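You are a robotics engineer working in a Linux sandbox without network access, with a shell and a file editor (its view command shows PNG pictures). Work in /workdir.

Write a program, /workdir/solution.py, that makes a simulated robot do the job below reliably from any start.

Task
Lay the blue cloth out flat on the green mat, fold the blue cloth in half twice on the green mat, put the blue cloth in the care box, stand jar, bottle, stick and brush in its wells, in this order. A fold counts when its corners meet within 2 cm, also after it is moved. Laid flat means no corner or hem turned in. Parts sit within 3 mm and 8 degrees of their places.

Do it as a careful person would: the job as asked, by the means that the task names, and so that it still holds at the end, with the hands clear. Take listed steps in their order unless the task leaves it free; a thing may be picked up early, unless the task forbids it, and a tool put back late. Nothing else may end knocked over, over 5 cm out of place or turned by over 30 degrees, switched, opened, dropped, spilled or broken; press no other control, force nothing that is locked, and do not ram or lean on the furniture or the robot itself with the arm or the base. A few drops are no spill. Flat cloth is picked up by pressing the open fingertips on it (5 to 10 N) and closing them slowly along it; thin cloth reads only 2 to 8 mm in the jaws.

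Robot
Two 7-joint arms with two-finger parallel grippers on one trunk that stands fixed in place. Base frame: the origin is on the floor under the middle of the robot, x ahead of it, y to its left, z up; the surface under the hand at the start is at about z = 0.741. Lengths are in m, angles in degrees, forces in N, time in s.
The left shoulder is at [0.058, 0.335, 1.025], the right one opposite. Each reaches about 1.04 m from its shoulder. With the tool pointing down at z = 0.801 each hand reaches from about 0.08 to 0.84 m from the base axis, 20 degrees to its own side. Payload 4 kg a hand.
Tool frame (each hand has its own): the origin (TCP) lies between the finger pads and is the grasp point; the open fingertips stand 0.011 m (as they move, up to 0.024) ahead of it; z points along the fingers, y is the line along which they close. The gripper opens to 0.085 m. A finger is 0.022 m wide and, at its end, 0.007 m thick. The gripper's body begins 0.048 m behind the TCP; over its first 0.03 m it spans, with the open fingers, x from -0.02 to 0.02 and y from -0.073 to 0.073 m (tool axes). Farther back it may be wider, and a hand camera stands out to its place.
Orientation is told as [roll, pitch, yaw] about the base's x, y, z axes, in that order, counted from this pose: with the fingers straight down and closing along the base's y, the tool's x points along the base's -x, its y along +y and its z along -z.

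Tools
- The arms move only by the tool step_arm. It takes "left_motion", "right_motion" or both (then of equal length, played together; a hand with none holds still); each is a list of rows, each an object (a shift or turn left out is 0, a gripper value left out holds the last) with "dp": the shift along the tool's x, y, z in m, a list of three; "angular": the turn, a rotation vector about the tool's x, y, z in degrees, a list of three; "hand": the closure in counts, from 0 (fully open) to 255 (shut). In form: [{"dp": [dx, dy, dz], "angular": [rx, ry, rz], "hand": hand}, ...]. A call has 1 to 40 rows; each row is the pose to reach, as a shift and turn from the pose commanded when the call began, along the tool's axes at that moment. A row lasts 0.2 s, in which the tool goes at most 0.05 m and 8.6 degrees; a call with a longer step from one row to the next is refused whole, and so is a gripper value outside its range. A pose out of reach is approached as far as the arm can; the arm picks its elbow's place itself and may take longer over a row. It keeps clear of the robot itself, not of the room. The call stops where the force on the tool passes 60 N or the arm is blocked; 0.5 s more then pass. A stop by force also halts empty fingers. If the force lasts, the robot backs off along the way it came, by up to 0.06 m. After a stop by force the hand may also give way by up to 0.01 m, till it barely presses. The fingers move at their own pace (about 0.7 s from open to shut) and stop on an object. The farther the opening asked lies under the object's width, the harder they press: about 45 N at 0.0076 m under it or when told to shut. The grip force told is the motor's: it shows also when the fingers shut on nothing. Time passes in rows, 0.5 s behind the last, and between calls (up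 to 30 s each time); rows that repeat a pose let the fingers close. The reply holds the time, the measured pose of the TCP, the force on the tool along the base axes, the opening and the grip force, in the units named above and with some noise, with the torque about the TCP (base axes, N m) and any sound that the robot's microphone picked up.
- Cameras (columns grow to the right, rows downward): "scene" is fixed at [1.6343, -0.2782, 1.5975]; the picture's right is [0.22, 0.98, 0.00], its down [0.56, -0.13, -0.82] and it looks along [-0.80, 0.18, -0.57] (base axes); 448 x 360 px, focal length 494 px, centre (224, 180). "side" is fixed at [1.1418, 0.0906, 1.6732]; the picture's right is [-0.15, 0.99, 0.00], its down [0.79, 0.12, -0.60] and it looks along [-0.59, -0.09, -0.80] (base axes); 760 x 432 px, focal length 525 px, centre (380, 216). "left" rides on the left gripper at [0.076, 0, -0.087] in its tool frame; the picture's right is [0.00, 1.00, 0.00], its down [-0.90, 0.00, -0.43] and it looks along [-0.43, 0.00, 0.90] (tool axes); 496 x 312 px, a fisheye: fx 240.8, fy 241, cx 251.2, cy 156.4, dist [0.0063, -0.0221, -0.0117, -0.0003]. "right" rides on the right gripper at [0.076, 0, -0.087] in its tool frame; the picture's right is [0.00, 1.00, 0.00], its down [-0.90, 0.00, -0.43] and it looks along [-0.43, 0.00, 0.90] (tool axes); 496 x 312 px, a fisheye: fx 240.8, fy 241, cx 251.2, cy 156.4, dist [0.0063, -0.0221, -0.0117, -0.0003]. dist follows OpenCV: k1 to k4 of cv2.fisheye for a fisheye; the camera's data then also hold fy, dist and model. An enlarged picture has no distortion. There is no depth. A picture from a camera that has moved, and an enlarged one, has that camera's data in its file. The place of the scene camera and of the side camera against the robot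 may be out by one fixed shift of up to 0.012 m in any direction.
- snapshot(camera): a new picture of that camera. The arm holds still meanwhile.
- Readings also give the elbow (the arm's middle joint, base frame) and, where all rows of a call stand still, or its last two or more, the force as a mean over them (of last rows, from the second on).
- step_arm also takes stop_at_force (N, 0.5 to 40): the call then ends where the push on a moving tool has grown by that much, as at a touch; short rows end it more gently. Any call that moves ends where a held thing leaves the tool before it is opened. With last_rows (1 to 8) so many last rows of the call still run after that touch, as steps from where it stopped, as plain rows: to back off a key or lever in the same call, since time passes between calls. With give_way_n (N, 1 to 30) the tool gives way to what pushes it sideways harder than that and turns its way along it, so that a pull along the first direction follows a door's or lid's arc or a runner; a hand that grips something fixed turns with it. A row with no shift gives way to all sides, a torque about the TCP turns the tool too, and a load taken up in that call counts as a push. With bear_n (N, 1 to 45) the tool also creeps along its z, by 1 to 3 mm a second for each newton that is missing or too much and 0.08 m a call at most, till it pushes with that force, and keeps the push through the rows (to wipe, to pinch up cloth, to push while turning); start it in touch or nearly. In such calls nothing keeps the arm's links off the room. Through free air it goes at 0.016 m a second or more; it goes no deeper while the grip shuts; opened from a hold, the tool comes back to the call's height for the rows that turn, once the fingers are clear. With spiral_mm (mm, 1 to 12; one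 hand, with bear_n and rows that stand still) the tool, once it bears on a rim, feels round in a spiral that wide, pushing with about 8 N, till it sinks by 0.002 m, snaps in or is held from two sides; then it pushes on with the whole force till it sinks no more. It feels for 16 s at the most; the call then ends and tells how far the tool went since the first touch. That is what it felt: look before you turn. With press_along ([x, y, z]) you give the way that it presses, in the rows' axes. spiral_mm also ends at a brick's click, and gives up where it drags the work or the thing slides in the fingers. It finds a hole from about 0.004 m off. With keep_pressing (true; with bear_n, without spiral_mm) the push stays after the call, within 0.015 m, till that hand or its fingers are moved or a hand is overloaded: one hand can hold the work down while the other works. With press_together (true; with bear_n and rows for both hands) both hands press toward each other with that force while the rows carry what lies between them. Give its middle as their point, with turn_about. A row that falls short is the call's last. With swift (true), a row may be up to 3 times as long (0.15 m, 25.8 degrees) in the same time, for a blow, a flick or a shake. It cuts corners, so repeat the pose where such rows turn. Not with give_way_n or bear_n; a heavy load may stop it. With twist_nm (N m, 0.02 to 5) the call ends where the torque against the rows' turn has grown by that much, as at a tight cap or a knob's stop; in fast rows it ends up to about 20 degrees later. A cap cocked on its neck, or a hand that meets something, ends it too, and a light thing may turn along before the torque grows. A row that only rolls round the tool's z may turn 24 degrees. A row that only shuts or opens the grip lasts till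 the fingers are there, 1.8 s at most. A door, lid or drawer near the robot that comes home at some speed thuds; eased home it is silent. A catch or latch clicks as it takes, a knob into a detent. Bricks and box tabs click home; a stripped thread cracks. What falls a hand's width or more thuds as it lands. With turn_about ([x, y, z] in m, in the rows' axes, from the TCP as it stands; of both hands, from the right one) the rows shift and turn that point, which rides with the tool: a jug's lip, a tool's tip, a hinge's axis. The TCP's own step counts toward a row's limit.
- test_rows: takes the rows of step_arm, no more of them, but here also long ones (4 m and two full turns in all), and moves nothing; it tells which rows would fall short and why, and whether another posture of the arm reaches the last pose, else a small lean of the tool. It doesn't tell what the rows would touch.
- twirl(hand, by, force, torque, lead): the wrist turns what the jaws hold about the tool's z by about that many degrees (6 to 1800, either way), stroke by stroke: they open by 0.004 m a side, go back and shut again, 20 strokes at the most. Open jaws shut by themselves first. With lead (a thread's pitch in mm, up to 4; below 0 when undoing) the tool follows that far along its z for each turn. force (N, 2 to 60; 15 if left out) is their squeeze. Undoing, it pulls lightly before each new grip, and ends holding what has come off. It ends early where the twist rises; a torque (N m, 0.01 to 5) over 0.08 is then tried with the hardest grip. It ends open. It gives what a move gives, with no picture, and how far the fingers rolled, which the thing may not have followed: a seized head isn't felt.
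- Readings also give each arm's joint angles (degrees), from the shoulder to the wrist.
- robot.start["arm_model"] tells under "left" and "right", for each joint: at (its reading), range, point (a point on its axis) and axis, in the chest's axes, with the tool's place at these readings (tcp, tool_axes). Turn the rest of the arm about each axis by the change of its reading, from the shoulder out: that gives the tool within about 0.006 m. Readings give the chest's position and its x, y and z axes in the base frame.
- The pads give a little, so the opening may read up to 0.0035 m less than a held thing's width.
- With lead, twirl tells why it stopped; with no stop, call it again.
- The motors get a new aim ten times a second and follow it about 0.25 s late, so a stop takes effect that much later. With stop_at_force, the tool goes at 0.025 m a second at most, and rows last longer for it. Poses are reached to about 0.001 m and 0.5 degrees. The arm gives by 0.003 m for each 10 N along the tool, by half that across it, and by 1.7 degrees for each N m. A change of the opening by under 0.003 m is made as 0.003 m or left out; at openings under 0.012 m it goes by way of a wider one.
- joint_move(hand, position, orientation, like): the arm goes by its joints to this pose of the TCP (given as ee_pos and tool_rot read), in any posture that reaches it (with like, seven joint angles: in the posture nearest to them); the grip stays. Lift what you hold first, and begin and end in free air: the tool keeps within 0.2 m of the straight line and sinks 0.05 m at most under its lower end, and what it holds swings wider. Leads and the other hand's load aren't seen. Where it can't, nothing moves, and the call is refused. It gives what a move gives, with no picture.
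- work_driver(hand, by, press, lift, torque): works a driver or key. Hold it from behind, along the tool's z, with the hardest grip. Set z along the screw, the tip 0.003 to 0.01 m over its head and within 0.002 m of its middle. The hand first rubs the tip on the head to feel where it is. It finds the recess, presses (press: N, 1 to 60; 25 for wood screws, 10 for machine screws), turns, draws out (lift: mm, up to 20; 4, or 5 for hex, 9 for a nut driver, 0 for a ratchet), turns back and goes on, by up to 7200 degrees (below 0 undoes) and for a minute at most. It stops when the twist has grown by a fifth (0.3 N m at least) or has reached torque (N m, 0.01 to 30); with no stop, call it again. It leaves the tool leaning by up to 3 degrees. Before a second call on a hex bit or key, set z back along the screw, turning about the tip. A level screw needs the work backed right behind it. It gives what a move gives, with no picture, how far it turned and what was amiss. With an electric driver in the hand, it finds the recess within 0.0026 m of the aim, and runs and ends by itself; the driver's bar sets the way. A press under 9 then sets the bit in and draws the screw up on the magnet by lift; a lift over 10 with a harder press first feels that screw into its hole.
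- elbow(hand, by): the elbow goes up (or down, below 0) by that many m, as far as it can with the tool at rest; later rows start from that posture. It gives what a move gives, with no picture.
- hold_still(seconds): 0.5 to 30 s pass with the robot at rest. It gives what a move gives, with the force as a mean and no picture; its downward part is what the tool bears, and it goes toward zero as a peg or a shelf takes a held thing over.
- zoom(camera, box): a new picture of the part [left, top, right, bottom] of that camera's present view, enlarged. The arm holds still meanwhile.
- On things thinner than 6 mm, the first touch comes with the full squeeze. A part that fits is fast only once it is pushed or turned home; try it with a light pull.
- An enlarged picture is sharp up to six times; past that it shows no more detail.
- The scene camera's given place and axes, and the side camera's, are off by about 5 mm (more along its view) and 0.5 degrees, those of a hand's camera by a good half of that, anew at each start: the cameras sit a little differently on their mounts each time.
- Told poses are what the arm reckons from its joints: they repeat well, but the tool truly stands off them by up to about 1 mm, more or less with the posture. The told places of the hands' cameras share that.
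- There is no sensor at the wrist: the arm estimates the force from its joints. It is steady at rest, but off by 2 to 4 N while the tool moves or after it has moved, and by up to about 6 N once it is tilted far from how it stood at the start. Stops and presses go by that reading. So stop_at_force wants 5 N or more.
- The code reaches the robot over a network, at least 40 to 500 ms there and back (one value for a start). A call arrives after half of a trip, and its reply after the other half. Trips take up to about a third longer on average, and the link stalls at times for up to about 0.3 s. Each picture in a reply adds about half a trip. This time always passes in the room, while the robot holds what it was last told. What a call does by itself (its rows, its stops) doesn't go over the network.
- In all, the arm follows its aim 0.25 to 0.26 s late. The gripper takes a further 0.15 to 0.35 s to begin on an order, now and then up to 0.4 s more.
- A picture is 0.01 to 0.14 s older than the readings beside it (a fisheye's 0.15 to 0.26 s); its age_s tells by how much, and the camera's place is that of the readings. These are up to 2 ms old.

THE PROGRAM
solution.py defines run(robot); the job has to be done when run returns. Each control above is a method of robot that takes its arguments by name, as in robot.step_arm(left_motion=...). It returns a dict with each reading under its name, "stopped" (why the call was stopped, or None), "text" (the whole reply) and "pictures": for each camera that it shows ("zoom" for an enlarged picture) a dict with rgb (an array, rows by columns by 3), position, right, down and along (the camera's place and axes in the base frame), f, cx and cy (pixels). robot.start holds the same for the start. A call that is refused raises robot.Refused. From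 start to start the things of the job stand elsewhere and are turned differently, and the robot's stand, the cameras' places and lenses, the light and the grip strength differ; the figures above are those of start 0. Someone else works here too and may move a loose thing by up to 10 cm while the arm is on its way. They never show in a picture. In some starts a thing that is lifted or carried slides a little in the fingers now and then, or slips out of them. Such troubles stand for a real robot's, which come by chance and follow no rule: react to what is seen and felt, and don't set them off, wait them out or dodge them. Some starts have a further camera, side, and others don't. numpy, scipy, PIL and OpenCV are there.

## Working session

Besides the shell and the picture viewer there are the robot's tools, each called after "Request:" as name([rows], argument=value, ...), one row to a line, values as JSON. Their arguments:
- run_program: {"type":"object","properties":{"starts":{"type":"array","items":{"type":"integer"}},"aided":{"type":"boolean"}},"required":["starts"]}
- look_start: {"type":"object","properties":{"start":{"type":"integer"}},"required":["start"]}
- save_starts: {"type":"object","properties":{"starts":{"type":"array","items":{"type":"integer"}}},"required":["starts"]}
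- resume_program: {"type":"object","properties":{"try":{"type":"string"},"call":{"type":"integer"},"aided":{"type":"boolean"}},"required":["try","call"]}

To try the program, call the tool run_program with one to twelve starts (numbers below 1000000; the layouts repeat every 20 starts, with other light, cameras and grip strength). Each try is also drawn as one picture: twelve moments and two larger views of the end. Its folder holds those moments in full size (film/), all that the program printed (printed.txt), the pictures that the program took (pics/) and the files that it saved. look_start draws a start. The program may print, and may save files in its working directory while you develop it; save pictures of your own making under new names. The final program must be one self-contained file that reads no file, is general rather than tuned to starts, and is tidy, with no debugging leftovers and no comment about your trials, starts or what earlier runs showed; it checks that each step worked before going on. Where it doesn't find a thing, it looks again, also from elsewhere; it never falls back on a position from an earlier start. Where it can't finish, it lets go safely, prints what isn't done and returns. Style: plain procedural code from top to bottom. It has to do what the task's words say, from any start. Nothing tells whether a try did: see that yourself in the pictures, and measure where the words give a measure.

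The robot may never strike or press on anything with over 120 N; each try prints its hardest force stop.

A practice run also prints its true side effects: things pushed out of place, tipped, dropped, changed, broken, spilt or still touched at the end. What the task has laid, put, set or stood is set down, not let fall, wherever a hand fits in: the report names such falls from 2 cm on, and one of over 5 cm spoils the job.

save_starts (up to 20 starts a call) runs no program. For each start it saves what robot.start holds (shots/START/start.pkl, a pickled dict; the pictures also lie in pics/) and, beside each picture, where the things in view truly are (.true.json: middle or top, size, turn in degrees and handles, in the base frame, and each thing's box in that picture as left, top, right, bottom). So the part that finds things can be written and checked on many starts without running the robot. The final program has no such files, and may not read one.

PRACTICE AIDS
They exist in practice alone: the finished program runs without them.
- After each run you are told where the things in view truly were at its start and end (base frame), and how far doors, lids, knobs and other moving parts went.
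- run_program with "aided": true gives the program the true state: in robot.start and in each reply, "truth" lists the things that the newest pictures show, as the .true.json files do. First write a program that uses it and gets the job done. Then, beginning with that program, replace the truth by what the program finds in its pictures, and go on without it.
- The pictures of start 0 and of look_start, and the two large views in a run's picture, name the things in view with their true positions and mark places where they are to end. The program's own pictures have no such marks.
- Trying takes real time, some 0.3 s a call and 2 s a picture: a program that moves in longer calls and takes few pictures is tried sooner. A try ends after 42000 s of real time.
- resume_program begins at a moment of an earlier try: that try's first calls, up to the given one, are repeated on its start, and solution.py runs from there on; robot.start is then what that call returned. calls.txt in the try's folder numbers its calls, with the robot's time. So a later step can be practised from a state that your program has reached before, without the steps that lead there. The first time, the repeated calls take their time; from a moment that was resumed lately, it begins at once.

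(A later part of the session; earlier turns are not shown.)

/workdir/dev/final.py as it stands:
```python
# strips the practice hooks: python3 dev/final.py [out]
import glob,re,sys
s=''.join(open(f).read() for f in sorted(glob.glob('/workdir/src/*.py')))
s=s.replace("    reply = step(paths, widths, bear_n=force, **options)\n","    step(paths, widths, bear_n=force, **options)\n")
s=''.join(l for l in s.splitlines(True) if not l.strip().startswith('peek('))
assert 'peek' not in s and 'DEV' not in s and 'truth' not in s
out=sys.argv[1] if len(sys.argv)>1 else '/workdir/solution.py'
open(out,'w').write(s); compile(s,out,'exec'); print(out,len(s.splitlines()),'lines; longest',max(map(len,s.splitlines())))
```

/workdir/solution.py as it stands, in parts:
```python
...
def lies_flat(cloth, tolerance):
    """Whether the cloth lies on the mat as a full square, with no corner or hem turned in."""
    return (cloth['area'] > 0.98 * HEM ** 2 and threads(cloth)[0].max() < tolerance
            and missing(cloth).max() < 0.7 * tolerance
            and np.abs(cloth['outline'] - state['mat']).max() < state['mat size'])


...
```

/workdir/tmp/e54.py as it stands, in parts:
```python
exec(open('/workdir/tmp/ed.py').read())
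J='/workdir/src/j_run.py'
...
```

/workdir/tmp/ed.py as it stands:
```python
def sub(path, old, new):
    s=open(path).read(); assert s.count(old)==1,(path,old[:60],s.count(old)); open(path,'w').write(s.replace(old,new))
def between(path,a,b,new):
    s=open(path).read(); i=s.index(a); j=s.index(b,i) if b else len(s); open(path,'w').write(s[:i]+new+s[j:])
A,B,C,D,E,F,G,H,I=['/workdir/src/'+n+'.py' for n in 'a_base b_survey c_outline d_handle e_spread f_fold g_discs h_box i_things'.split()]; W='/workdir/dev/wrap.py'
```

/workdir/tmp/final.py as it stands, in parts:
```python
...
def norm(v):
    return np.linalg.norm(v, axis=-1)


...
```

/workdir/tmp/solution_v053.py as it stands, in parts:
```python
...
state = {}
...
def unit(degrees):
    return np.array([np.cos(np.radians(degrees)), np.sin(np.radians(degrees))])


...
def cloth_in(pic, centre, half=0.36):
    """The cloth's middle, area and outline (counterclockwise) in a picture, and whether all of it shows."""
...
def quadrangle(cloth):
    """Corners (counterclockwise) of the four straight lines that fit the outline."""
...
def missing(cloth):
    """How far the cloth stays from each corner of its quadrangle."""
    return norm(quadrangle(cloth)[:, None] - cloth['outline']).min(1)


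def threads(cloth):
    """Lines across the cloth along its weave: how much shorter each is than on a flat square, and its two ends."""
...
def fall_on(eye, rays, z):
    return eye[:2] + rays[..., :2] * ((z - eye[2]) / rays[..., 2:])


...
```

View /workdir/tmp/t.png

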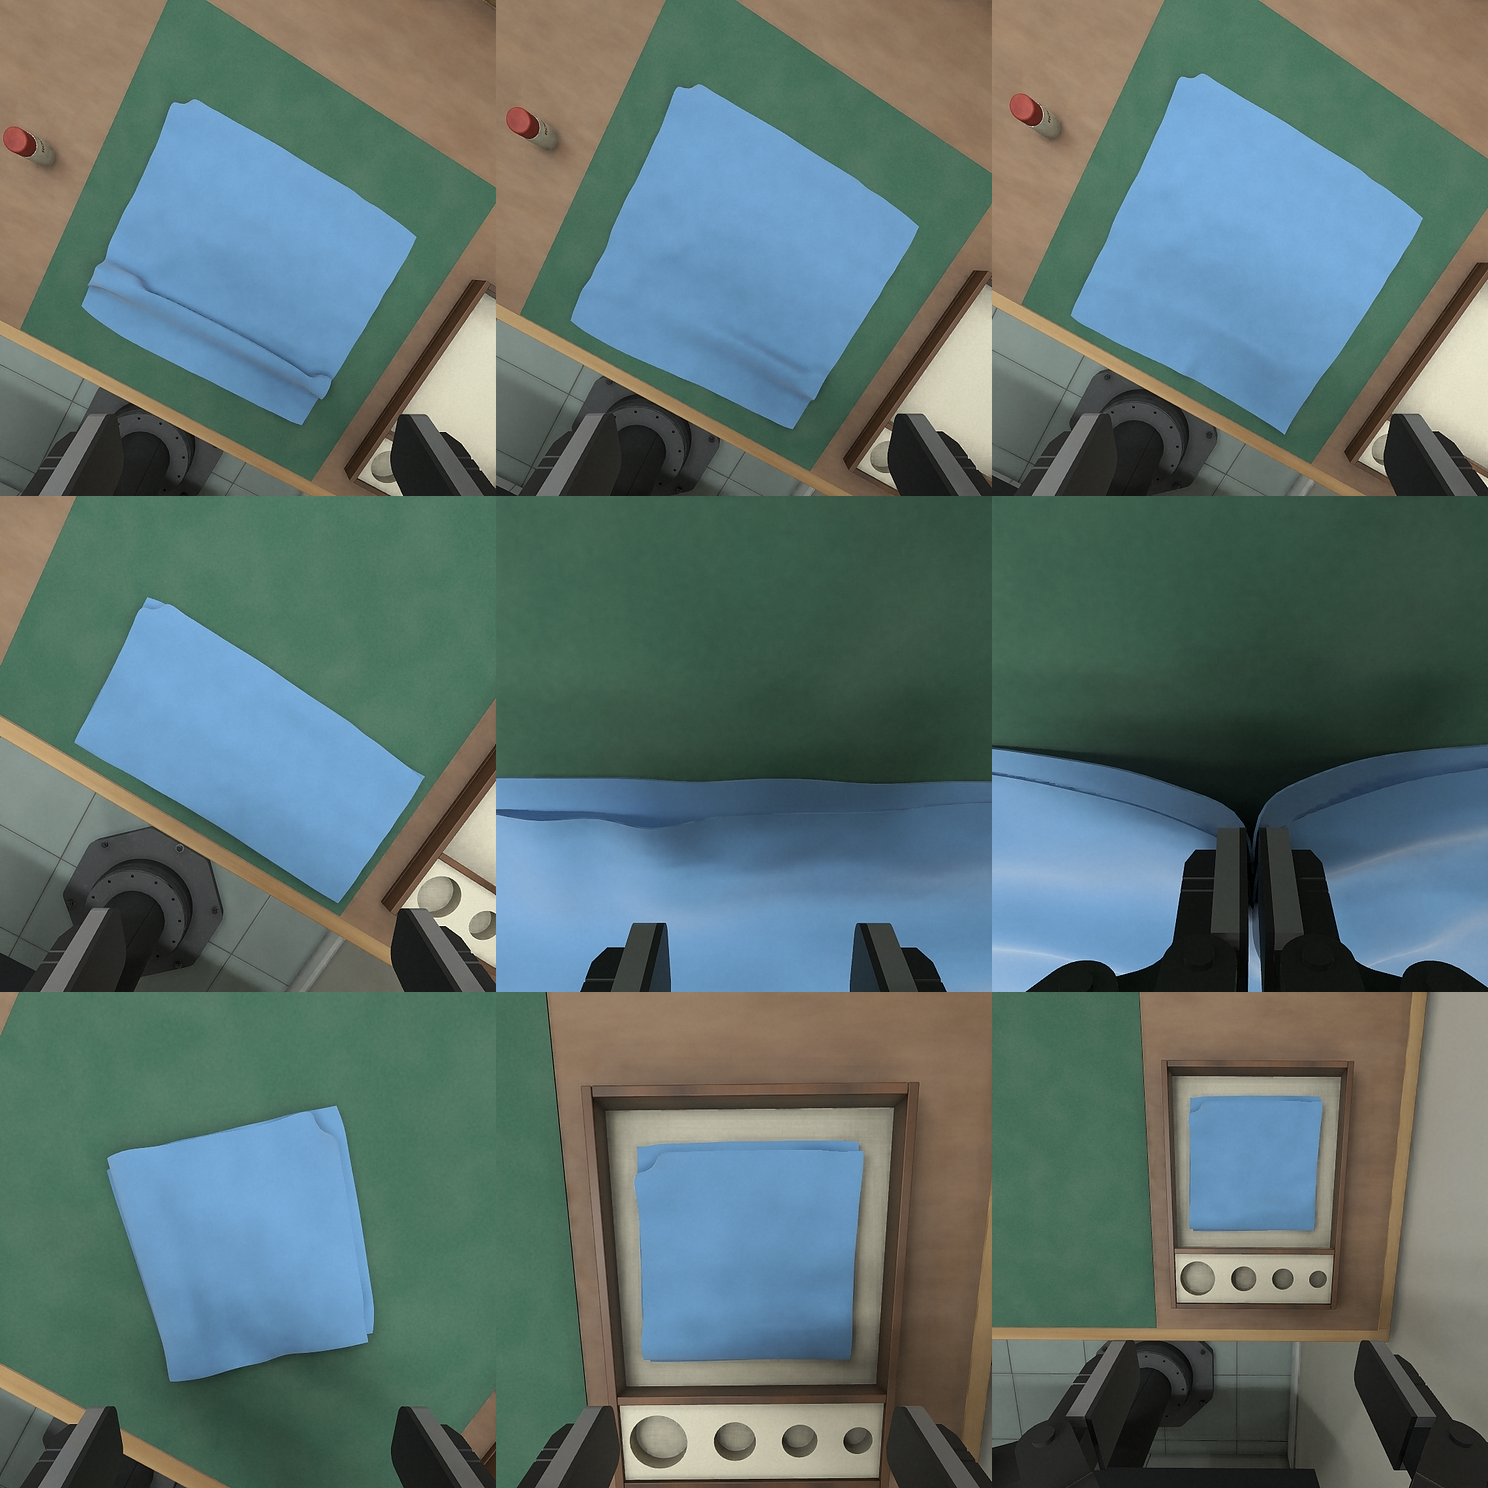

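```bash
cd /workdir; cat src/e_spread.py; cat src/d_handle.py
```

```text
# ---------------------------------------------------------------- laying the cloth flat

FLAP = 0.056            # the cloth is hung from a ridge so far inside a hem


def on_mat(wish, play):
    """The place nearest to the wished one that lies within so much of the mat's middle."""
    return np.clip(wish, state['mat'] - play, state['mat'] + play)


def edge_pose(hand, cloth, place, outward):
    """Pose that pinches on the line from this place along outward, as near to the cloth's edge as it can."""
    places = place + np.outer(np.arange(0.04, -0.08, -0.002), outward)
    pads = [s * 0.007 * outward + t * (PINCH / 2 + 0.006) * square_to(outward) for s in (-1, 1) for t in (-1, 1)]
    fits = inside(cloth, places[:, None] + pads).min(1) > 0.009
    return touch_pose(hand, places[np.argmax(fits)], angle(outward)) if fits.any() else None


def hem_grip(cloth, hem):
    """Poses that pinch the cloth at both ends of a hem, the way the hem faces once it runs from right to left, and
    whether the pinches raise one ridge along it; None where the hands cannot take it."""
    near = hem[0, 1] > hem[-1, 1]
    ends = dict(zip(HANDS, hem[[0, -1] if near else [-1, 0]]))
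    line = along(ends[LEFT] - ends[RIGHT])
    if abs(angle(line) - 90) > 72 or norm(hem[0] - hem[-1]) > HEM + 0.045:
        return None
    inward = square_to(along(hem[-1] - hem[0]))
    poses = {hand: edge_pose(hand, cloth, end + FLAP * inward, SIGN[hand] * line) for hand, end in ends.items()}
    neat = apart(poses) and norm(hem[0] - hem[-1]) > HEM - 0.07 and all(norm(q[4:]) < 16 for q in poses.values())
    if not neat:
        poses = {hand: corner_pose(hand, cloth, end) for hand, end in ends.items()}
    return (poses, unit(180 * near), neat) if apart(poses) else None


def haul_corner(cloth, rank):
    """A corner of the heap, counted from the one nearest to the mat's middle."""
    corners = [(0, corner) for corner in cloth['outline'][sharpest(turning(cloth['outline'], 5), 45)]]
    corners += [(0.04, end) for _, hem in hems(cloth)[:1] for end in hem[[0, -1]]] or [(0, cloth['outline'][0])]
    return sorted(corners, key=lambda corner: corner[0] + norm(corner[1] - state['mat']))[rank % len(corners)][1]


def haul(cloth, corner, attempt):
    """Press the fingertips on a corner, or pinch it, and drag the cloth by it along a diagonal of the mat."""
    spot = on_mat([0.5, 0], 0.02)
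    start = well_inside(cloth, corner, 0.018 + 0.008 * (attempt % 3 == 1))
    diagonal = np.where(spot > start, 1, -1) / np.sqrt(2)
    goal = spot + 0.205 * diagonal
    bend = goal - 0.65 * norm(goal - start) * unit(angle(diagonal) + 0.3 * wrap(angle(diagonal) - angle(goal - start)))
    t = np.linspace(0, 1, int(norm(goal - start) / 0.016) + 3)[:, None]
    track = (1 - t) ** 2 * start + 2 * t * (1 - t) * bend + t ** 2 * goal
    hand = min(HANDS, key=lambda hand: norm(track - shoulder(hand)[:2]).max())
    travel({other_than(hand): rest_pose(other_than(hand))})
    if attempt % 3 == 2 and pinch({hand: corner_pose(hand, cloth, corner)}):
        go(hand, *[reaching(hand, above(place, 0.015), bearing(hand, place)) for place in track[3:]], speed=0.1)
    elif attempt % 3 < 2 and land({hand: touch_pose(hand, start, bearing(hand, start), 0)}, 0):
        first, last = pose(hand), reaching(hand, above(goal), bearing(hand, goal))
        bear({hand: [np.r_[place, first[2], first[3:] + share * (last - first)[3:]]
                     for place, share in zip(track, t)][-40:]}, None, 6)
    state['cloth'] = spot


def tug(cloth, hem):
    """Where much is turned under close behind one end of the hem, drag that end outward; tells whether it did."""
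    corners, outward = quadrangle(cloth), -square_to(along(hem[-1] - hem[0]))
    k = np.argmin(norm(corners - hem[0]))
    behind = norm(corners[[k - 1, k - 2]] - corners[[k, k - 3]])
    if behind.min() > 0.165 or np.ptp(behind) < 0.05:
        return False
    place = well_inside(cloth, hem[-np.argmin(behind)], 0.022)
    hand = LEFT if place[1] > cloth['middle'][1] else RIGHT
    travel({other_than(hand): rest_pose(other_than(hand))})
    peek('say', 'tug', behind)
    return slide(hand, place, 0.06 * outward, 0.015, 6)


def shake_out(poses, way, neat):
    """Hang the cloth from both ends of a hem and lay it down on the mat, with that hem last."""
    if not pinch(poses):
        return False
    hold, spot = grasp(keep_lean=neat), on_mat([0.5, 0], 0.02)
    depth = FLAP if neat else 0.038
    length, foot = HEM - depth - 0.007, spot - way * (HEM / 2 + 0.018)
    state.update({'cloth': spot, 'hung by': way, 'hangs': state['hangs'] + 1})
    if not (swing(hold, [np.clip(hold['middle'][0], spot[0] - 0.05, spot[0] + 0.1), spot[1]], 0.2, 90)
            and tauten(hold, HEM - (0.028 if neat else 0.04))
            and carry(hold, (spot - 0.08 * way, length + 0.045, 0), (foot - 0.06 * way, length + 0.025, 0), settle=3)
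            and lay(hold, foot, way, length, depth, drag=0)):
        return False
    end, back = hold['middle'], (depth - 0.02) * way
    carry(hold, (end - 0.15 * back, 0.6 * depth, 0), (end - back, 0.012, 0), speed=0.06)
    return True


def spread_fingers(pleats, out):
    """Press the open fingers astride each pleat (its middle, width and slack) and part them; the inner ones stay."""
    width = max(width for _, width, _ in pleats.values())
    heading = {hand: angle(out) + (90 if square_to(out)[1] * SIGN[hand] > 0 else -90) for hand in pleats}
    poses = {hand: touch_pose(hand, place, heading[hand], width, lean=6 * (len(pleats) - 1))
             for hand, (place, _, _) in pleats.items()}
    if len(poses) == 1:
        travel({hand: rest_pose(hand) for hand in HANDS if hand not in poses})
    if not ((len(poses) == 1 or apart(poses)) and land(poses, width)):
        return False
    widths = {hand: np.interp(range(12), [0, 8], [width, min(width + slack + 0.008, FULL)])
              for hand, (_, _, slack) in pleats.items()}
    opened = {hand: np.r_[width, widths[hand][:-1]] for hand in poses}
    knead(widths, {hand: np.c_[np.outer(gaps - width, out) / 2, tips_ahead(gaps) - tips_ahead(width)]
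                   for hand, gaps in opened.items()}, 6)
    lift(poses, 0.05)
    return True


def smooth(cloth, tolerance, way):
    """Open what is left of the pleat behind the hem that faces this way, for as long as that helps."""
    before = np.inf
    for _ in range(7):
        short, ends = threads(cloth)
        half = np.s_[:9] if abs((ends[4, 0] - ends[4, 1]) @ way) > abs((ends[13, 0] - ends[13, 1]) @ way) else np.s_[9:]
        short, tips = short[half], np.array([pair[np.argmax(pair @ way)] for pair in ends[half]])
        if tips[0, 1] < tips[-1, 1]:
            short, tips = short[::-1], tips[::-1]
        peek('say', 'threads', np.round(short * 1000))
        if short.max() < tolerance or short.mean() > before - 0.002 or cloth['area'] < 0.6 * HEM ** 2:
            break
        before, line = short.mean(), along(tips[0] - tips[-1])
        out = square_to(line) * np.sign(square_to(line) @ way)
        tips[[0, -1]] += np.outer([-0.02, 0.02], line)
        first = int(np.argmax(short))
        second = max((k for k in range(9) if abs(k - first) > 3), key=lambda k: short[k])
        worst = sorted((first, second)) if short[second] > 0.01 else [first]
        chosen = (2, 6) if short[[2, 6]].min() > tolerance else worst
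        pleats = {}
        for hand, k in zip(HANDS if len(chosen) == 2 or tips[first, 1] > 0 else [RIGHT], chosen):
            inner = pleat_on(cloth, tips[k], out) + 0.004
            outer = max(inner - 0.03 - short[k] / 3, 0.014)
            inner = max(inner, outer + 0.035)
            pleats[hand] = tips[k] - (inner + outer) / 2 * out, inner - outer, short[k]
        peek('say', 'stretch', chosen, [np.round([(tips[k] - p[0]) @ out, p[1]], 3).tolist() for k, p in zip(chosen, pleats.values())])
        if not spread_fingers(pleats, out):
            break
        cloth = look_at_cloth()
        peek('cloth', cloth)
    return cloth


def spread_cloth(doubled=False):
    """Hang the cloth from its best hem, lay it down and smooth it, till it lies flat on the mat."""
    misses, hauls, tugs, last = 0, 0, 0, (unit(180), False) if doubled else None
    state['hung by'] = np.zeros(2)
    for _ in range(30):
        if state['now']['time'] > PATIENCE:
            break
        cloth = look_at_cloth()
        peek('cloth', cloth)
        if last is not None and last[1]:
            cloth = smooth(cloth, 0.016, last[0])
        if lies_flat(cloth, min(0.014 + 0.002 * state['hangs'], 0.021)):
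            return cloth
        ranked = sorted(hems(cloth)[:8],
                        key=lambda hem: 8 * (damage(cloth, hem[1]) + roughness(cloth, hem[1])) - hem[0])
        grips = [(*grip, hem) for _, hem in ranked for grip in [hem_grip(cloth, hem)] if grip]
        grips.sort(key=lambda grip: last is not None and grip[1] @ last[0] > 0)
        ready = norm(cloth['middle'] - state['mat']) < 0.15 and (hauls > 2 or cloth['area'] > 0.4 * HEM ** 2)
        if ready and grips and misses % 4 < 3:
            poses, way, neat, hem = grips[misses // 4 % len(grips)]
            if tugs < hauls and last is None and tug(cloth, hem):
                tugs, last = hauls, (-way, False)
                continue
            peek('say', 'hem', poses[LEFT][:2], poses[RIGHT][:2], way[0], 'neat', neat, misses)
            misses, last = (0, (way, neat)) if shake_out(poses, way, neat) else (misses + 1, None)
        else:
            peek('say', 'haul')
            haul(cloth, haul_corner(cloth, hauls // 3), hauls)
            misses, hauls, last = misses + (misses % 4 == 3), hauls + 1, None
        let_go()
    raise Trouble('the cloth could not be laid flat')

# ---------------------------------------------------------------- handling the cloth

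PAD = 0.011             # half the width of a finger
PINCH = 0.04            # opening from which flat cloth is gathered


def touch_pose(hand, place, heading, width=PINCH, lean=0):
    """Pose with both open fingertips on the table round the place; None where no lean along the heading reaches it.

    A lean that is asked for points the fingers away from the shoulder.
    """
    outward = 1 if abs(wrap(heading - bearing(hand, place))) < 90 else -1
    for extra in sorted(range(-25, 46), key=abs):
        slope = outward * (lean + extra)
        q = make_pose(hand, above(place, PAD * abs(np.sin(np.radians(slope)))), heading, slope * unit(heading))
        q = backed(q, tips_ahead(width) - TIP)
        if within_reach(hand, q):
            return q
    return None


def corner_pose(hand, cloth, corner, heading=None):
    """Pose nearest to a corner in which both fingertips come down on the cloth."""
    heading = bearing(hand, corner) if heading is None else heading
    rough = touch_pose(hand, corner, heading)
    heel = 0 if rough is None else np.clip(rough[4:] @ unit(heading) / 8, -1, 1) * 0.004
    pads = [(s * 0.007 - heel) * unit(heading) + t * (PINCH / 2 + 0.012) * unit(heading + 90)
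            for s in (-1, 1) for t in (-1, 1)]
    places = grid(corner, 0.09, 0.002).reshape(-1, 2)
    shortfall = np.maximum(0.006 - inside(cloth, places[:, None] + pads).min(1), 0)
    return touch_pose(hand, places[np.argmin(norm(places - corner) + 30 * shortfall)], heading)


def well_inside(cloth, place, depth):
    """The nearest place that lies so far inside the cloth's outline."""
    places = grid(place, 0.06, 0.002).reshape(-1, 2)
    return places[np.argmin(norm(places - place) + 30 * np.maximum(depth - inside(cloth, places), 0))]


def bear(paths, widths, force, **options):
    """Follow the paths while pressing on the table."""
    if len(paths) == 1:
        options['press_along'] = (-tool(next(iter(paths)))[1][2]).tolist()
    reply = step(paths, widths, bear_n=force, **options)
    peek(reply)


def press(hands, force=8, **options):
    bear({hand: [pose(hand)] * 3 for hand in hands}, None, force, **options)


def land(poses, width):
    """Bring the fingertips down at this opening and press them on the cloth; tells whether they got there."""
    if any(q is None for q in poses.values()):
        return False
    grip, hovers = {hand: width for hand in poses}, {hand: raised(hand, q, 0.045) for hand, q in poses.items()}
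    nearer = min(poses, key=lambda hand: poses[hand][0])
    if np.ptp([q[0] for q in poses.values()]) > max(0.1, 1.5 * np.ptp([q[1] for q in poses.values()])):
        other = other_than(nearer)
        aside = reaching(other, above(poses[other][:2] + [0, 0.25 * SIGN[other]], 0.2), poses[other][3])
        travel({nearer: hovers[nearer], other: aside}, grip=grip)
    if not travel(hovers, grip=grip):
        return False
    raise_elbows(poses)
    close = {hand: [backed(q, 0.006) if len(poses) > 1 else shifted(q, 0, 0, 0.006)] for hand, q in poses.items()}
    if not move(close, speed=0.1, grip=grip):
        return False
    press(poses)
    return True


def stroke(shifts, force):
    """Slide the pressing fingertips a short way."""
    bear({hand: [shifted(pose(hand), *(share * shift)) for share in (0.3, 0.7, 1, 1, 1)]
          for hand, shift in shifts.items()}, None, force)


def slide(hand, place, shift, width, force):
    """Press the fingertips on the cloth and slide them by so much; tells whether they got there."""
    q = touch_pose(hand, place, bearing(hand, place), width)
    if q is None or not land({hand: q}, width):
        return False
    shares = np.r_[np.linspace(0, 1, int(norm(shift) / 0.008) + 4)[1:], 1, 1]
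    bear({hand: [shifted(pose(hand), *(share * shift)) for share in shares]}, None, force)
    lift([hand], 0.06)
    return True


def knead(widths, shifts, force=8):
    """Work the pressing fingers through these openings while each hand slides through its list of shifts."""
    jog = 0.0008 * (np.arange(40) % 2)                  # rows that only work the grip would be slow
    paths = {hand: [shifted(shifted(pose(hand), *shift), tiny) for shift, tiny in zip(way, jog)]
             for hand, way in shifts.items()}
    bear(paths, widths if isinstance(widths, dict) else {hand: widths for hand in shifts}, force)


def shut(hands):
    """Shut the pressing fingers, if they are not shut yet."""
    if max(reading(hand, 'grip_width') for hand in hands) > 0.012:
        knead([0.013, 0, 0], {hand: np.zeros((3, 2)) for hand in hands})


def gather(hands):
    """Close the pressing fingers slowly, so that the cloth rises between them."""
    widths = np.r_[np.linspace(PINCH, 0.013, 5)[1:], 0, 0, 0]
    knead(widths, {hand: np.zeros((len(widths), 2)) for hand in hands})
    shut(hands)


def held(hands):
    return all(holding(hand) for hand in hands)


def pinch(poses):
    """Pinch up the uppermost layer at these poses; tells whether every hand has it."""
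    if not land(poses, PINCH):
        return False
    gather(poses)
    lift(poses, 0.02)
    peek('say', 'pinch', *[(hand[0], reading(hand, 'grip_width'), reading(hand, 'grip_force')) for hand in poses])
    return held(poses)


def nip(hand, crease, inward, draw):
    """Take all layers at a crease, between one finger on the cloth and one on the table; tells whether it has them.

    The inner finger first draws the top layer inward, which raises the crease, and then stays while the other comes up.
    """
    q = touch_pose(hand, crease + 0.012 * inward, angle(inward) - 90)
    if q is None or not land({hand: shifted(q, 0, 0, 0, 0, *(3 * inward))}, PINCH):
        return False
    stroke({hand: draw * inward}, 6)
    widths = np.r_[np.linspace(PINCH, 0.013, 5)[1:], 0, 0, 0]
    knead(widths, {hand: np.outer(0.55 * (PINCH - np.maximum(widths, 0.004)), inward)}, 6)
    shut([hand])
    peek('say', 'nip', reading(hand, 'grip_width'))
    return holding(hand)


def let_go():
    """Set down whatever a hand holds of the cloth, and lift both hands clear."""
    full = [hand for hand in HANDS if reading(hand, 'grip_width') < 0.012]
    low = [hand for hand in HANDS if hand in full or pose(hand)[2] < state['table'] + 0.06]
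    laden = [hand for hand in full if holding(hand)]
    if len(laden) == 1 and pose(laden[0])[2] > state['table'] + 0.1:
        hand, other = laden[0], other_than(laden[0])
        travel({other: rest_pose(other)}, grip={other: FULL})
        go(hand, *[reaching(hand, above(state['mat'] + [0, SIGN[hand] * aside], height), pose(hand)[3])
                   for aside, height in ((-0.1, 0.3), (0.12, 0.05))], speed=0.15)
        low = full = laden
    if full:
        move({hand: [reaching(hand, above(pose(hand), 0.012), pose(hand)[3], pose(hand)[4:])] for hand in full},
             speed=0.12)
        set_grip(full, 0.03)
    if low:
        lift(low, 0.07)


def grasp(keep_lean=False):
    """How the hands stand on the line from the right to the left one: middle, direction and each hand's seat."""
    tips = np.array([pose(hand)[:2] for hand in HANDS])
    line = 90 + wrap(angle(tips[0] - tips[1]) - 90)
    seats = {hand: [(tip - tips.mean(0)) @ unit(line), pose(hand)[3] - line, keep_lean * pose(hand)[4:] @ unit(line)]
             for hand, tip in zip(HANDS, tips)}
    return {'middle': tips.mean(0), 'line': line, 'seats': seats}


def carry(hold, *stations, speed=0.13, settle=0):
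    """Move the holding hands as one through stations of middle, height and lean; tells whether they still hold."""
    ways = {hand: [reaching(hand, above(middle + offset * unit(hold['line']), height), hold['line'] + heading,
                            own * unit(hold['line']) + lean) for middle, height, lean in stations]
            for hand, (offset, heading, own) in hold['seats'].items()}
    hold['middle'] = stations[-1][0]
    move(ways, speed=speed, spin=30, settle=settle)
    return held(ways)


def swing(hold, middle, height, line):
    """Carry the hanging cloth to a place, turning it on the way; tells whether the hands still hold."""
    count = int(abs(line - hold['line']) / 12) + 1
    rise = pose(next(iter(hold['seats'])))[2] - state['table']
    course = np.linspace([*hold['middle'], rise, hold['line']], [*middle, height, line], count + 1)[1:]
    ways = {hand: [reaching(hand, above(at[:2] + offset * unit(at[3]), at[2]), at[3] + heading, own * unit(at[3]))
                   for at in course] for hand, (offset, heading, own) in hold['seats'].items()}
    hold.update(middle=np.array(middle), line=line)
    move(ways, speed=0.14, spin=30, settle=2)
    return held(ways)


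def tauten(hold, span):
    """Draw the hands apart till the cloth between them is just taut, to this span at the most."""
    line = unit(hold['line'])
    slack = span - (pose(LEFT) - pose(RIGHT))[:2] @ line
    if slack > 0.003:
        taut = not go(LEFT, shifted(pose(LEFT), *(slack * line)), speed=0.05, stop_at_force=5)
        half = (pose(LEFT) - pose(RIGHT))[:2] @ line / 2 - 0.004 * taut
        hold['middle'] = (pose(LEFT) + pose(RIGHT))[:2] / 2
        for hand in HANDS:
            hold['seats'][hand][0] = SIGN[hand] * half
    peek('say', 'taut', slack, 2 * hold['seats'][LEFT][0], reading(LEFT, 'contact_force'), reading(LEFT, 'grip_width'), reading(RIGHT, 'grip_width'))
    return held(HANDS)


def lay(hold, foot, way, length, end, lean=0, drag=0.008):
    """Let the hanging cloth's lower edge touch at the foot, lay the rest down along the way and drag it on a little."""
    profile = [(0.1 * length + 0.6 * drag, length - 0.018, 0), (0.6 * length + 0.7 * drag, 0.55 * length, 0.5),
               (length + 0.7 * drag - 0.025, max(end, 0.035), 1), (length + drag, end, 1)]
    return carry(hold, *[(foot + way * s, z, -way * lean * share) for s, z, share in profile], speed=0.11)
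```

```bash
cd /workdir; cat > tmp/w31.py <<'E'
# cloth measures in every close-up of final-build tries: python3 tmp/w31.py RUN...
import sys,glob,os,json,cv2,numpy as np,importlib.util
spec=importlib.util.spec_from_file_location('S','/workdir/tmp/solution_v053.py'); S=importlib.util.module_from_spec(spec); spec.loader.exec_module(S)
S.state['table']=0.741
def load(p):
    j=json.load(open(p[:-4]+'.json')); j={k:np.array(v) if isinstance(v,list) else v for k,v in j.items()}; rgb=cv2.imread(p)[...,::-1].astype(np.float32)
    cl=(rgb[...,2]>245)&(rgb[...,0]<240); rgb[cl,2]=np.maximum(rgb[cl,2],1.25*rgb[cl,1]); j['rgb']=np.ascontiguousarray(rgb); return j
def one(d):
    out=[]
    for p in sorted(glob.glob(d+'/pics/*_zoom.png'),key=lambda p:int(os.path.basename(p).split('_')[0])):
        pic=load(p)
        if pic['position'][2]<1.0: continue
        c=S.fall_on(pic['position'],pic['along'],0.741); cl=S.cloth_in(pic,c)
        if not cl or not cl['whole']: continue
        a=cl['area']/S.HEM**2; n=os.path.basename(p)[:3]
        if a>0.85:
            k=np.argmin(S.quadrangle(cl)@S.unit(45)); m=np.roll(S.missing(cl),-k)
            out.append(f"{n}:{a:.2f}/t{S.threads(cl)[0].max()*1000:.0f}/"+','.join(f'{v*1000:.0f}' for v in m))
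        else: out.append(f'{n}:{a:.2f}')
    return os.path.basename(d)+' '+' '.join(out)
if __name__=='__main__':
    from multiprocessing import Pool
    ds=[d for r in sys.argv[1:] for d in sorted(glob.glob(f'/workdir/runs/{int(r):03d}_start*'))]
    for s in Pool(4).map(one,ds): print(s)
E
nproc; cat runs/053_start219/pics/324_zoom.json; python3 tmp/w31.py 50 53
```

```text
2
{"position": [0.6321, 0.0022, 1.2127], "right": [0.5071, -0.8618, 0.0002], "down": [-0.8426, -0.4957, 0.2104], "along": [-0.1813, -0.1069, -0.9776], "f": 387.3, "cx": 248.3, "cy": 343.9, "age_s": 0.211}050_start200 029:0.27 046:0.27 060:0.86/t101/11,2,5,3 081:0.78 090:0.87/t59/5,9,11,2 099:0.99/t16/7,8,7,3 107:1.00/t16/6,5,8,2 122:0.51 150:0.27 163:0.27 165:0.26 247:0.26 268:0.26 314:0.26 316:0.26
050_start201 029:0.27 042:0.82 063:0.76 072:0.86/t60/2,4,10,1 081:0.97/t25/2,4,8,2 091:1.01/t11/1,3,6,1 107:0.53 138:0.27 152:0.27 154:0.27
050_start202 031:0.29 044:0.82 063:0.76 073:0.83 085:0.93/t44/4,4,8,2 096:1.03/t12/4,3,4,3 112:0.53 141:0.28 154:0.28 156:0.27
050_start203 029:0.29 042:0.83 063:0.77 073:0.85 082:0.94/t36/5,3,9,2 091:1.03/t10/5,5,5,2 106:0.54 135:0.28 149:0.28 151:0.27 261:0.27
050_start204 033:0.26 047:0.84 066:0.77 075:0.87/t57/6,1,12,0 084:1.00/t18/4,3,9,1 092:1.01/t14/5,1,8,1 107:0.53 136:0.28 149:0.28 151:0.27
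050_start205 039:0.21 041:0.28 054:0.82 074:0.79 083:0.87/t65/6,9,8,2 094:0.99/t27/7,8,9,2 105:1.02/t17/6,4,7,2 120:0.53 149:0.28 162:0.27 164:0.27
050_start206 030:0.29 043:0.81 063:0.75 072:0.81 082:0.90/t42/3,5,9,1 090:1.01/t9/3,3,6,2 105:0.52 134:0.27 148:0.27 150:0.27
050_start207 029:0.25 042:0.75 052:0.86/t100/14,1,7,2 071:0.78 080:0.87/t53/4,11,7,2 088:0.99/t12/4,10,7,1 103:0.51 132:0.27 146:0.26 148:0.26 390:0.27 553:0.27
050_start208 031:0.29 044:0.83 064:0.75 073:0.83 082:0.92/t43/5,9,10,3 091:1.02/t10/6,5,6,3 106:0.53 135:0.27 149:0.27 151:0.26
050_start209 029:0.25 043:0.84 065:0.75 075:0.82 084:0.91/t48/2,2,10,2 094:1.02/t12/2,4,5,2 109:0.53 138:0.28 152:0.28 154:0.27
050_start210 033:0.29 046:0.82 065:0.77 074:0.85 083:0.96/t40/3,7,6,1 102:0.78 112:0.88/t70/14,5,6,4 122:0.98/t39/13,5,6,6 132:1.02/t13/7,5,5,2 147:0.53 171:0.51 174:0.51 177:0.51 179:0.51 197:0.78 204:0.88/t74/6,7,24,4 221:0.77 230:0.84 240:0.95/t40/4,4,9,6 248:1.02/t14/4,5,10,6 264:0.53 289:0.28 302:0.28 304:0.27 366:0.27
050_start211 030:0.27 043:0.81 062:0.73 071:0.80 080:0.90/t48/3,12,10,1 089:1.01/t13/4,6,8,3 104:0.52 133:0.27 147:0.27 149:0.27
053_start212 031:0.27 044:0.82 064:0.76 074:0.83 083:0.92/t45/2,6,8,2 092:1.03/t10/2,6,4,1 107:0.53 133:0.51 136:0.51 138:0.51 156:0.80 165:0.90/t61/5,9,30,5 174:0.99/t30/5,7,22,4 182:1.01/t17/6,5,3,5 196:0.53 224:0.28 237:0.28 239:0.27
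053_start213 029:0.30 042:0.71 057:0.70 079:0.71 089:0.77 098:0.84 106:0.94/t40/6,8,13,3 115:0.97/t23/6,5,9,4 123:0.99/t20/6,6,10,3 137:0.53 158:0.51 162:0.51 164:0.51 181:0.79 189:0.89/t60/5,4,11,3 196:1.00/t28/5,5,13,3 205:1.00/t36/5,1,6,6 213:1.04/t9/5,1,5,5 226:0.54 251:0.51 253:0.50 270:0.78 277:0.90/t61/5,7,13,3 285:0.96/t58/8,13,10,4 300:0.77 308:0.84 318:0.93/t48/3,5,8,12 326:1.03/t19/3,6,10,5 335:1.03/t14/2,6,10,4 348:0.53 373:0.28 386:0.27 388:0.27
053_start214 030:0.25 043:0.67 053:0.76 072:0.77 081:0.86/t58/3,5,6,1 090:0.98/t24/3,2,6,1 099:1.01/t20/3,8,8,1 110:1.03/t7/3,3,4,1 124:0.53 146:0.51 149:0.51 152:0.51 155:0.51 157:0.51 174:0.75 182:0.83 190:0.93/t42/8,1,7,3 199:1.02/t12/8,1,5,4 213:0.53 240:0.28 253:0.28 255:0.27
053_start215 029:0.27 042:0.85 062:0.79 071:0.88/t61/4,4,13,2 080:0.99/t28/3,2,10,3 090:1.04/t15/3,4,5,2 104:0.54 130:0.52 133:0.52 135:0.52 154:0.80 162:0.90/t60/5,8,10,3 170:0.99/t38/5,7,19,4 183:0.95/t64/12,4,20,7 200:0.74 208:0.78 215:0.86/t90/5,11,11,6 223:0.96/t61/7,12,14,6 232:0.97/t46/8,8,2,5 247:0.77 255:0.84 263:0.93/t54/3,3,5,6 270:1.01/t32/2,3,6,5 279:1.05/t9/4,4,7,1 292:0.55 318:0.29 330:0.28 332:0.27
053_start216 030:0.21 043:0.57 053:0.64 073:0.78 083:0.84 092:0.94/t38/5,3,6,2 101:1.01/t13/5,4,13,2 119:0.77 127:0.83 135:0.86/t63/4,6,7,9 143:0.96/t36/3,5,6,9 151:1.02/t10/2,6,8,5 165:0.53 186:0.49 189:0.49 192:0.49 194:0.49 212:0.76 220:0.88/t51/3,5,12,4 228:0.97/t28/3,1,12,4 235:1.02/t15/3,3,9,5 244:1.02/t11/4,1,4,4 257:0.53 278:0.50 281:0.50 284:0.50 286:0.50 303:0.78 311:0.88/t66/4,7,13,4 318:0.98/t31/4,3,9,4 327:1.03/t13/4,5,7,5 341:0.53 366:0.28 379:0.27 381:0.26
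053_start217 027:0.25 040:0.78 061:0.79 071:0.87/t65/4,5,7,2 080:0.97/t28/2,3,7,2 089:1.03/t9/3,3,5,2 104:0.53 130:0.50 132:0.50 149:0.77 157:0.86/t71/6,11,14,4 165:0.98/t33/5,8,10,3 173:1.03/t15/6,6,8,3 187:0.54 214:0.28 227:0.28 229:0.27
053_start218 034:0.28 050:0.33 063:0.71 084:0.75 094:0.82 103:0.91/t39/5,4,6,3 112:0.99/t14/5,7,8,3 127:0.51 155:0.27 169:0.27 171:0.26 225:0.26
053_start219 029:0.24 042:0.76 052:0.88/t107/18,1,8,2 071:0.76 080:0.85 090:0.95/t39/3,7,14,2 098:1.01/t22/3,7,20,3 108:1.02/t16/3,6,13,2 124:0.80 134:0.90/t48/2,11,17,6 144:0.98/t31/6,10,16,10 152:1.00/t18/2,10,16,2 169:0.75 178:0.82 187:0.91/t62/4,9,2,9 195:0.95/t46/5,5,0,8 204:0.97/t40/5,9,3,8 211:0.96/t42/4,9,0,7 223:0.88/t74/10,10,1,6 238:0.73 248:0.84 257:0.93/t56/7,10,6,9 265:0.94/t61/8,9,4,9 273:0.91/t51/5,10,2,7 291:0.76 299:0.83 308:0.92/t54/7,9,14,11 317:1.01/t25/4,10,14,8 324:1.03/t16/1,11,14,5 337:0.53 364:0.28 376:0.28 378:0.27 421:0.27
053_start220 033:0.27 050:0.27 063:0.78 083:0.75 092:0.84 101:0.89/t66/7,2,17,1 110:0.94/t45/7,2,12,3 118:0.94/t29/8,2,12,3 126:0.97/t21/8,4,11,3 136:0.99/t12/9,2,8,3 150:0.51 177:0.26 191:0.26 193:0.26
053_start221 029:0.27 046:0.27 059:0.74 079:0.74 089:0.83 099:0.93/t40/9,4,3,1 109:1.01/t16/8,4,7,1 124:0.51 150:0.50 152:0.50 169:0.78 177:0.87/t57/9,12,11,4 185:1.00/t16/10,8,11,3 201:0.74 209:0.80 219:0.90/t49/10,5,9,2 227:1.01/t14/8,6,9,2 242:0.52 268:0.28 281:0.27 283:0.27
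053_start222 030:0.29 043:0.80 065:0.73 074:0.81 083:0.92/t42/4,7,7,2 093:0.97/t16/4,3,7,4 107:0.51 110:0.51 126:0.75 136:0.82 144:0.90/t50/7,3,11,3 153:0.99/t14/7,2,6,4 167:0.51 194:0.26 207:0.26 209:0.26
053_start223 028:0.29 041:0.82 061:0.76 070:0.87/t68/6,13,10,2 079:0.98/t33/6,9,9,2 087:1.00/t20/6,5,1,5 097:1.01/t10/6,3,1,4 112:0.52 141:0.27 155:0.27 157:0.27
```

```bash
cd /workdir; for f in a_base b_survey c_outline d_handle e_spread f_fold; do diff tmp/src_v050/$f.py src/$f.py; done; python3 - <<'E'
import cv2,numpy as np,glob,os
cases=[(212,107,133),(213,137,158),(213,226,251),(214,124,146),(215,104,130),(216,165,186),(216,257,278),(217,104,130),(221,124,150),(223,112,141)]
rows=[]
for s,a,b in cases:
    ps=[p for p in sorted(glob.glob(f'runs/053_start{s}/pics/*_zoom.png')) if a<=int(os.path.basename(p)[:3])<=b]
    ims=[cv2.resize(cv2.imread(p),(200,200),interpolation=cv2.INTER_AREA) for p in ps][:5]
    ims=ims[:-1]+[np.zeros((200,200,3),np.uint8)]*(4-len(ims))+ims[-1:]
    r=np.hstack(ims[:4] if len(ims)==4 else ims[:3]+ims[-1:]); cv2.putText(r,f'{s} {[os.path.basename(p)[:3] for p in ps]}',(3,14),0,0.45,(0,255,255),1); rows.append(r)
cv2.imwrite('tmp/t.png',np.hstack([np.vstack(rows[:5]),np.vstack(rows[5:])]))
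E
```

```text
8,11c8,11
<     state.update(robot=robot, now=robot.start, table=0.741, chest=np.array(robot.start['chest position']),
<                  lens={hand: robot.start['pictures'][hand] for hand in HANDS},
<                  mount={hand: np.zeros(6) for hand in HANDS}, balance={hand: 1 for hand in HANDS},
<                  mat=np.zeros(2), hangs=0, things={}, done=[])
---
>     state.update({'robot': robot, 'now': robot.start, 'table': 0.741, 'chest': np.array(robot.start['chest position']),
>                   'lens': {hand: robot.start['pictures'][hand] for hand in HANDS},
>                   'mount': {hand: np.zeros(6) for hand in HANDS}, 'balance': {hand: 1 for hand in HANDS},
>                   'mat': np.zeros(2), 'hangs': 0, 'stowed': False, 'well lost': False, 'things': {}, 'done': []})
```

View /workdir/tmp/t.png

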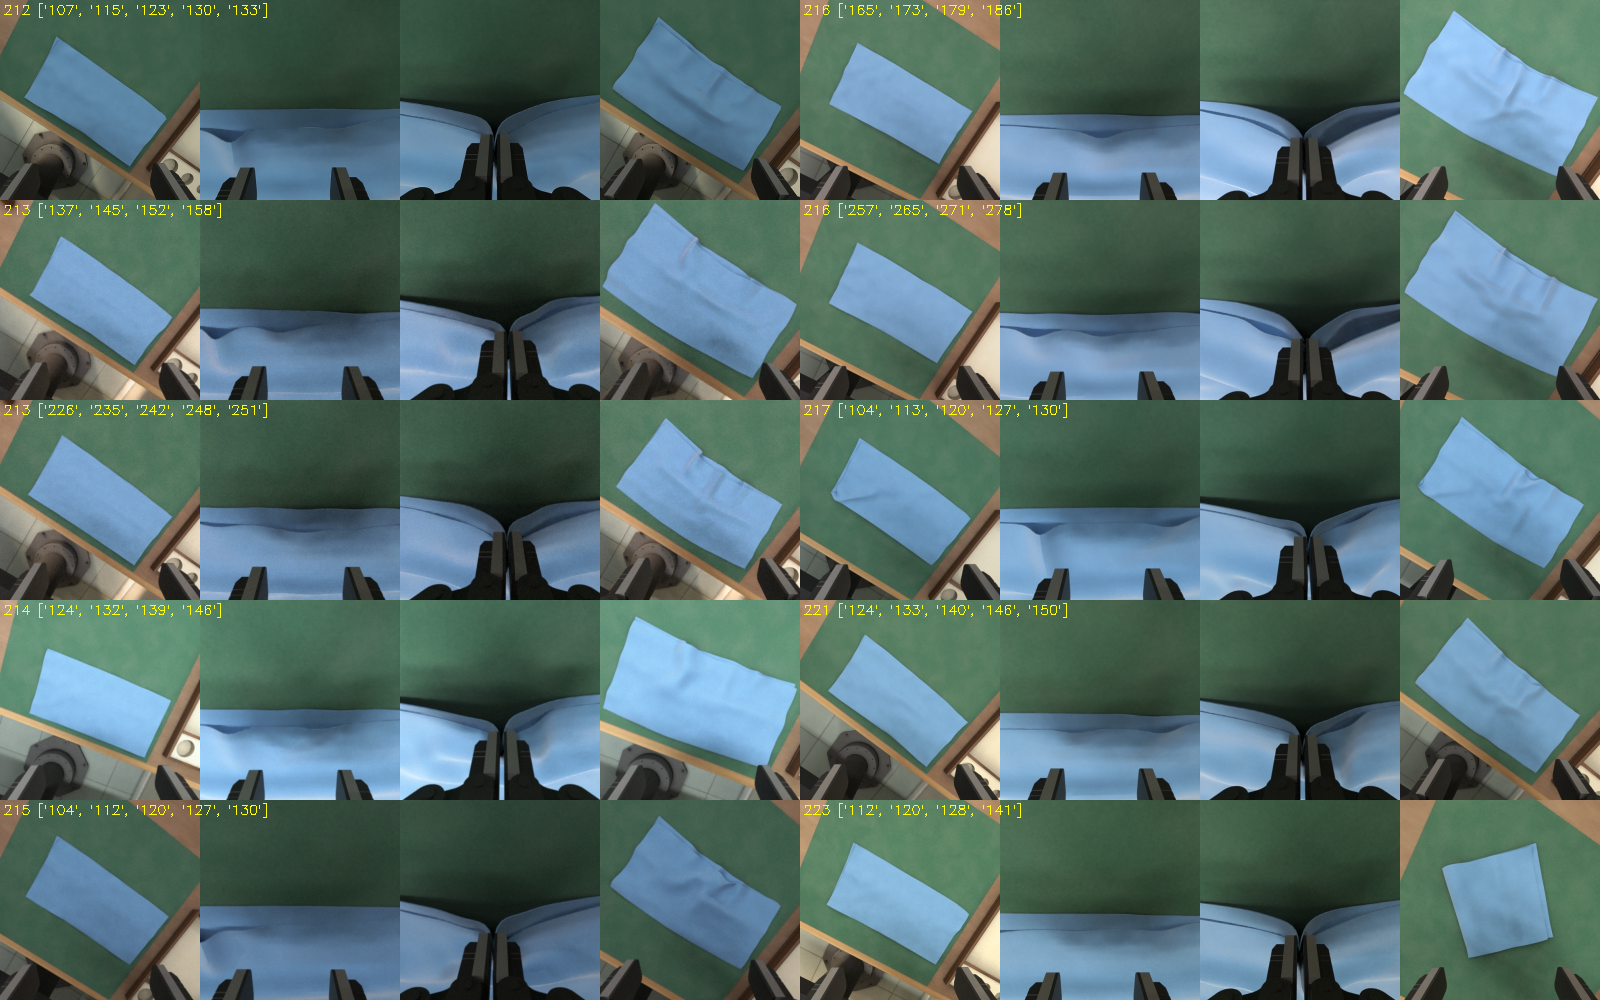

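```bash
cd /workdir; python3 - <<'E'
exec(open('/workdir/tmp/ed.py').read())
sub(C,"            and missing(cloth).max() < 0.7 * tolerance\n","            and missing(cloth).max() < 0.0105 + 0.0003 * state['hangs']\n")
E
cat > tmp/judge.py <<'E'
# paste-free judge is not possible (truth only in the tool reply); helper for corner gaps: python3 tmp/judge.py '[[..],[..],[..],[..]]' ...
import sys,json,numpy as np
for a in sys.argv[1:]:
    C=np.array(json.loads(a)); print(round(1000*np.linalg.norm(C[:,None]-C,axis=2).max(),1),end=' ')
print()
E
python3 dev/final.py; cp solution.py tmp/solution_v054.py
```

```text
/workdir/solution.py 1914 lines; longest 120
```

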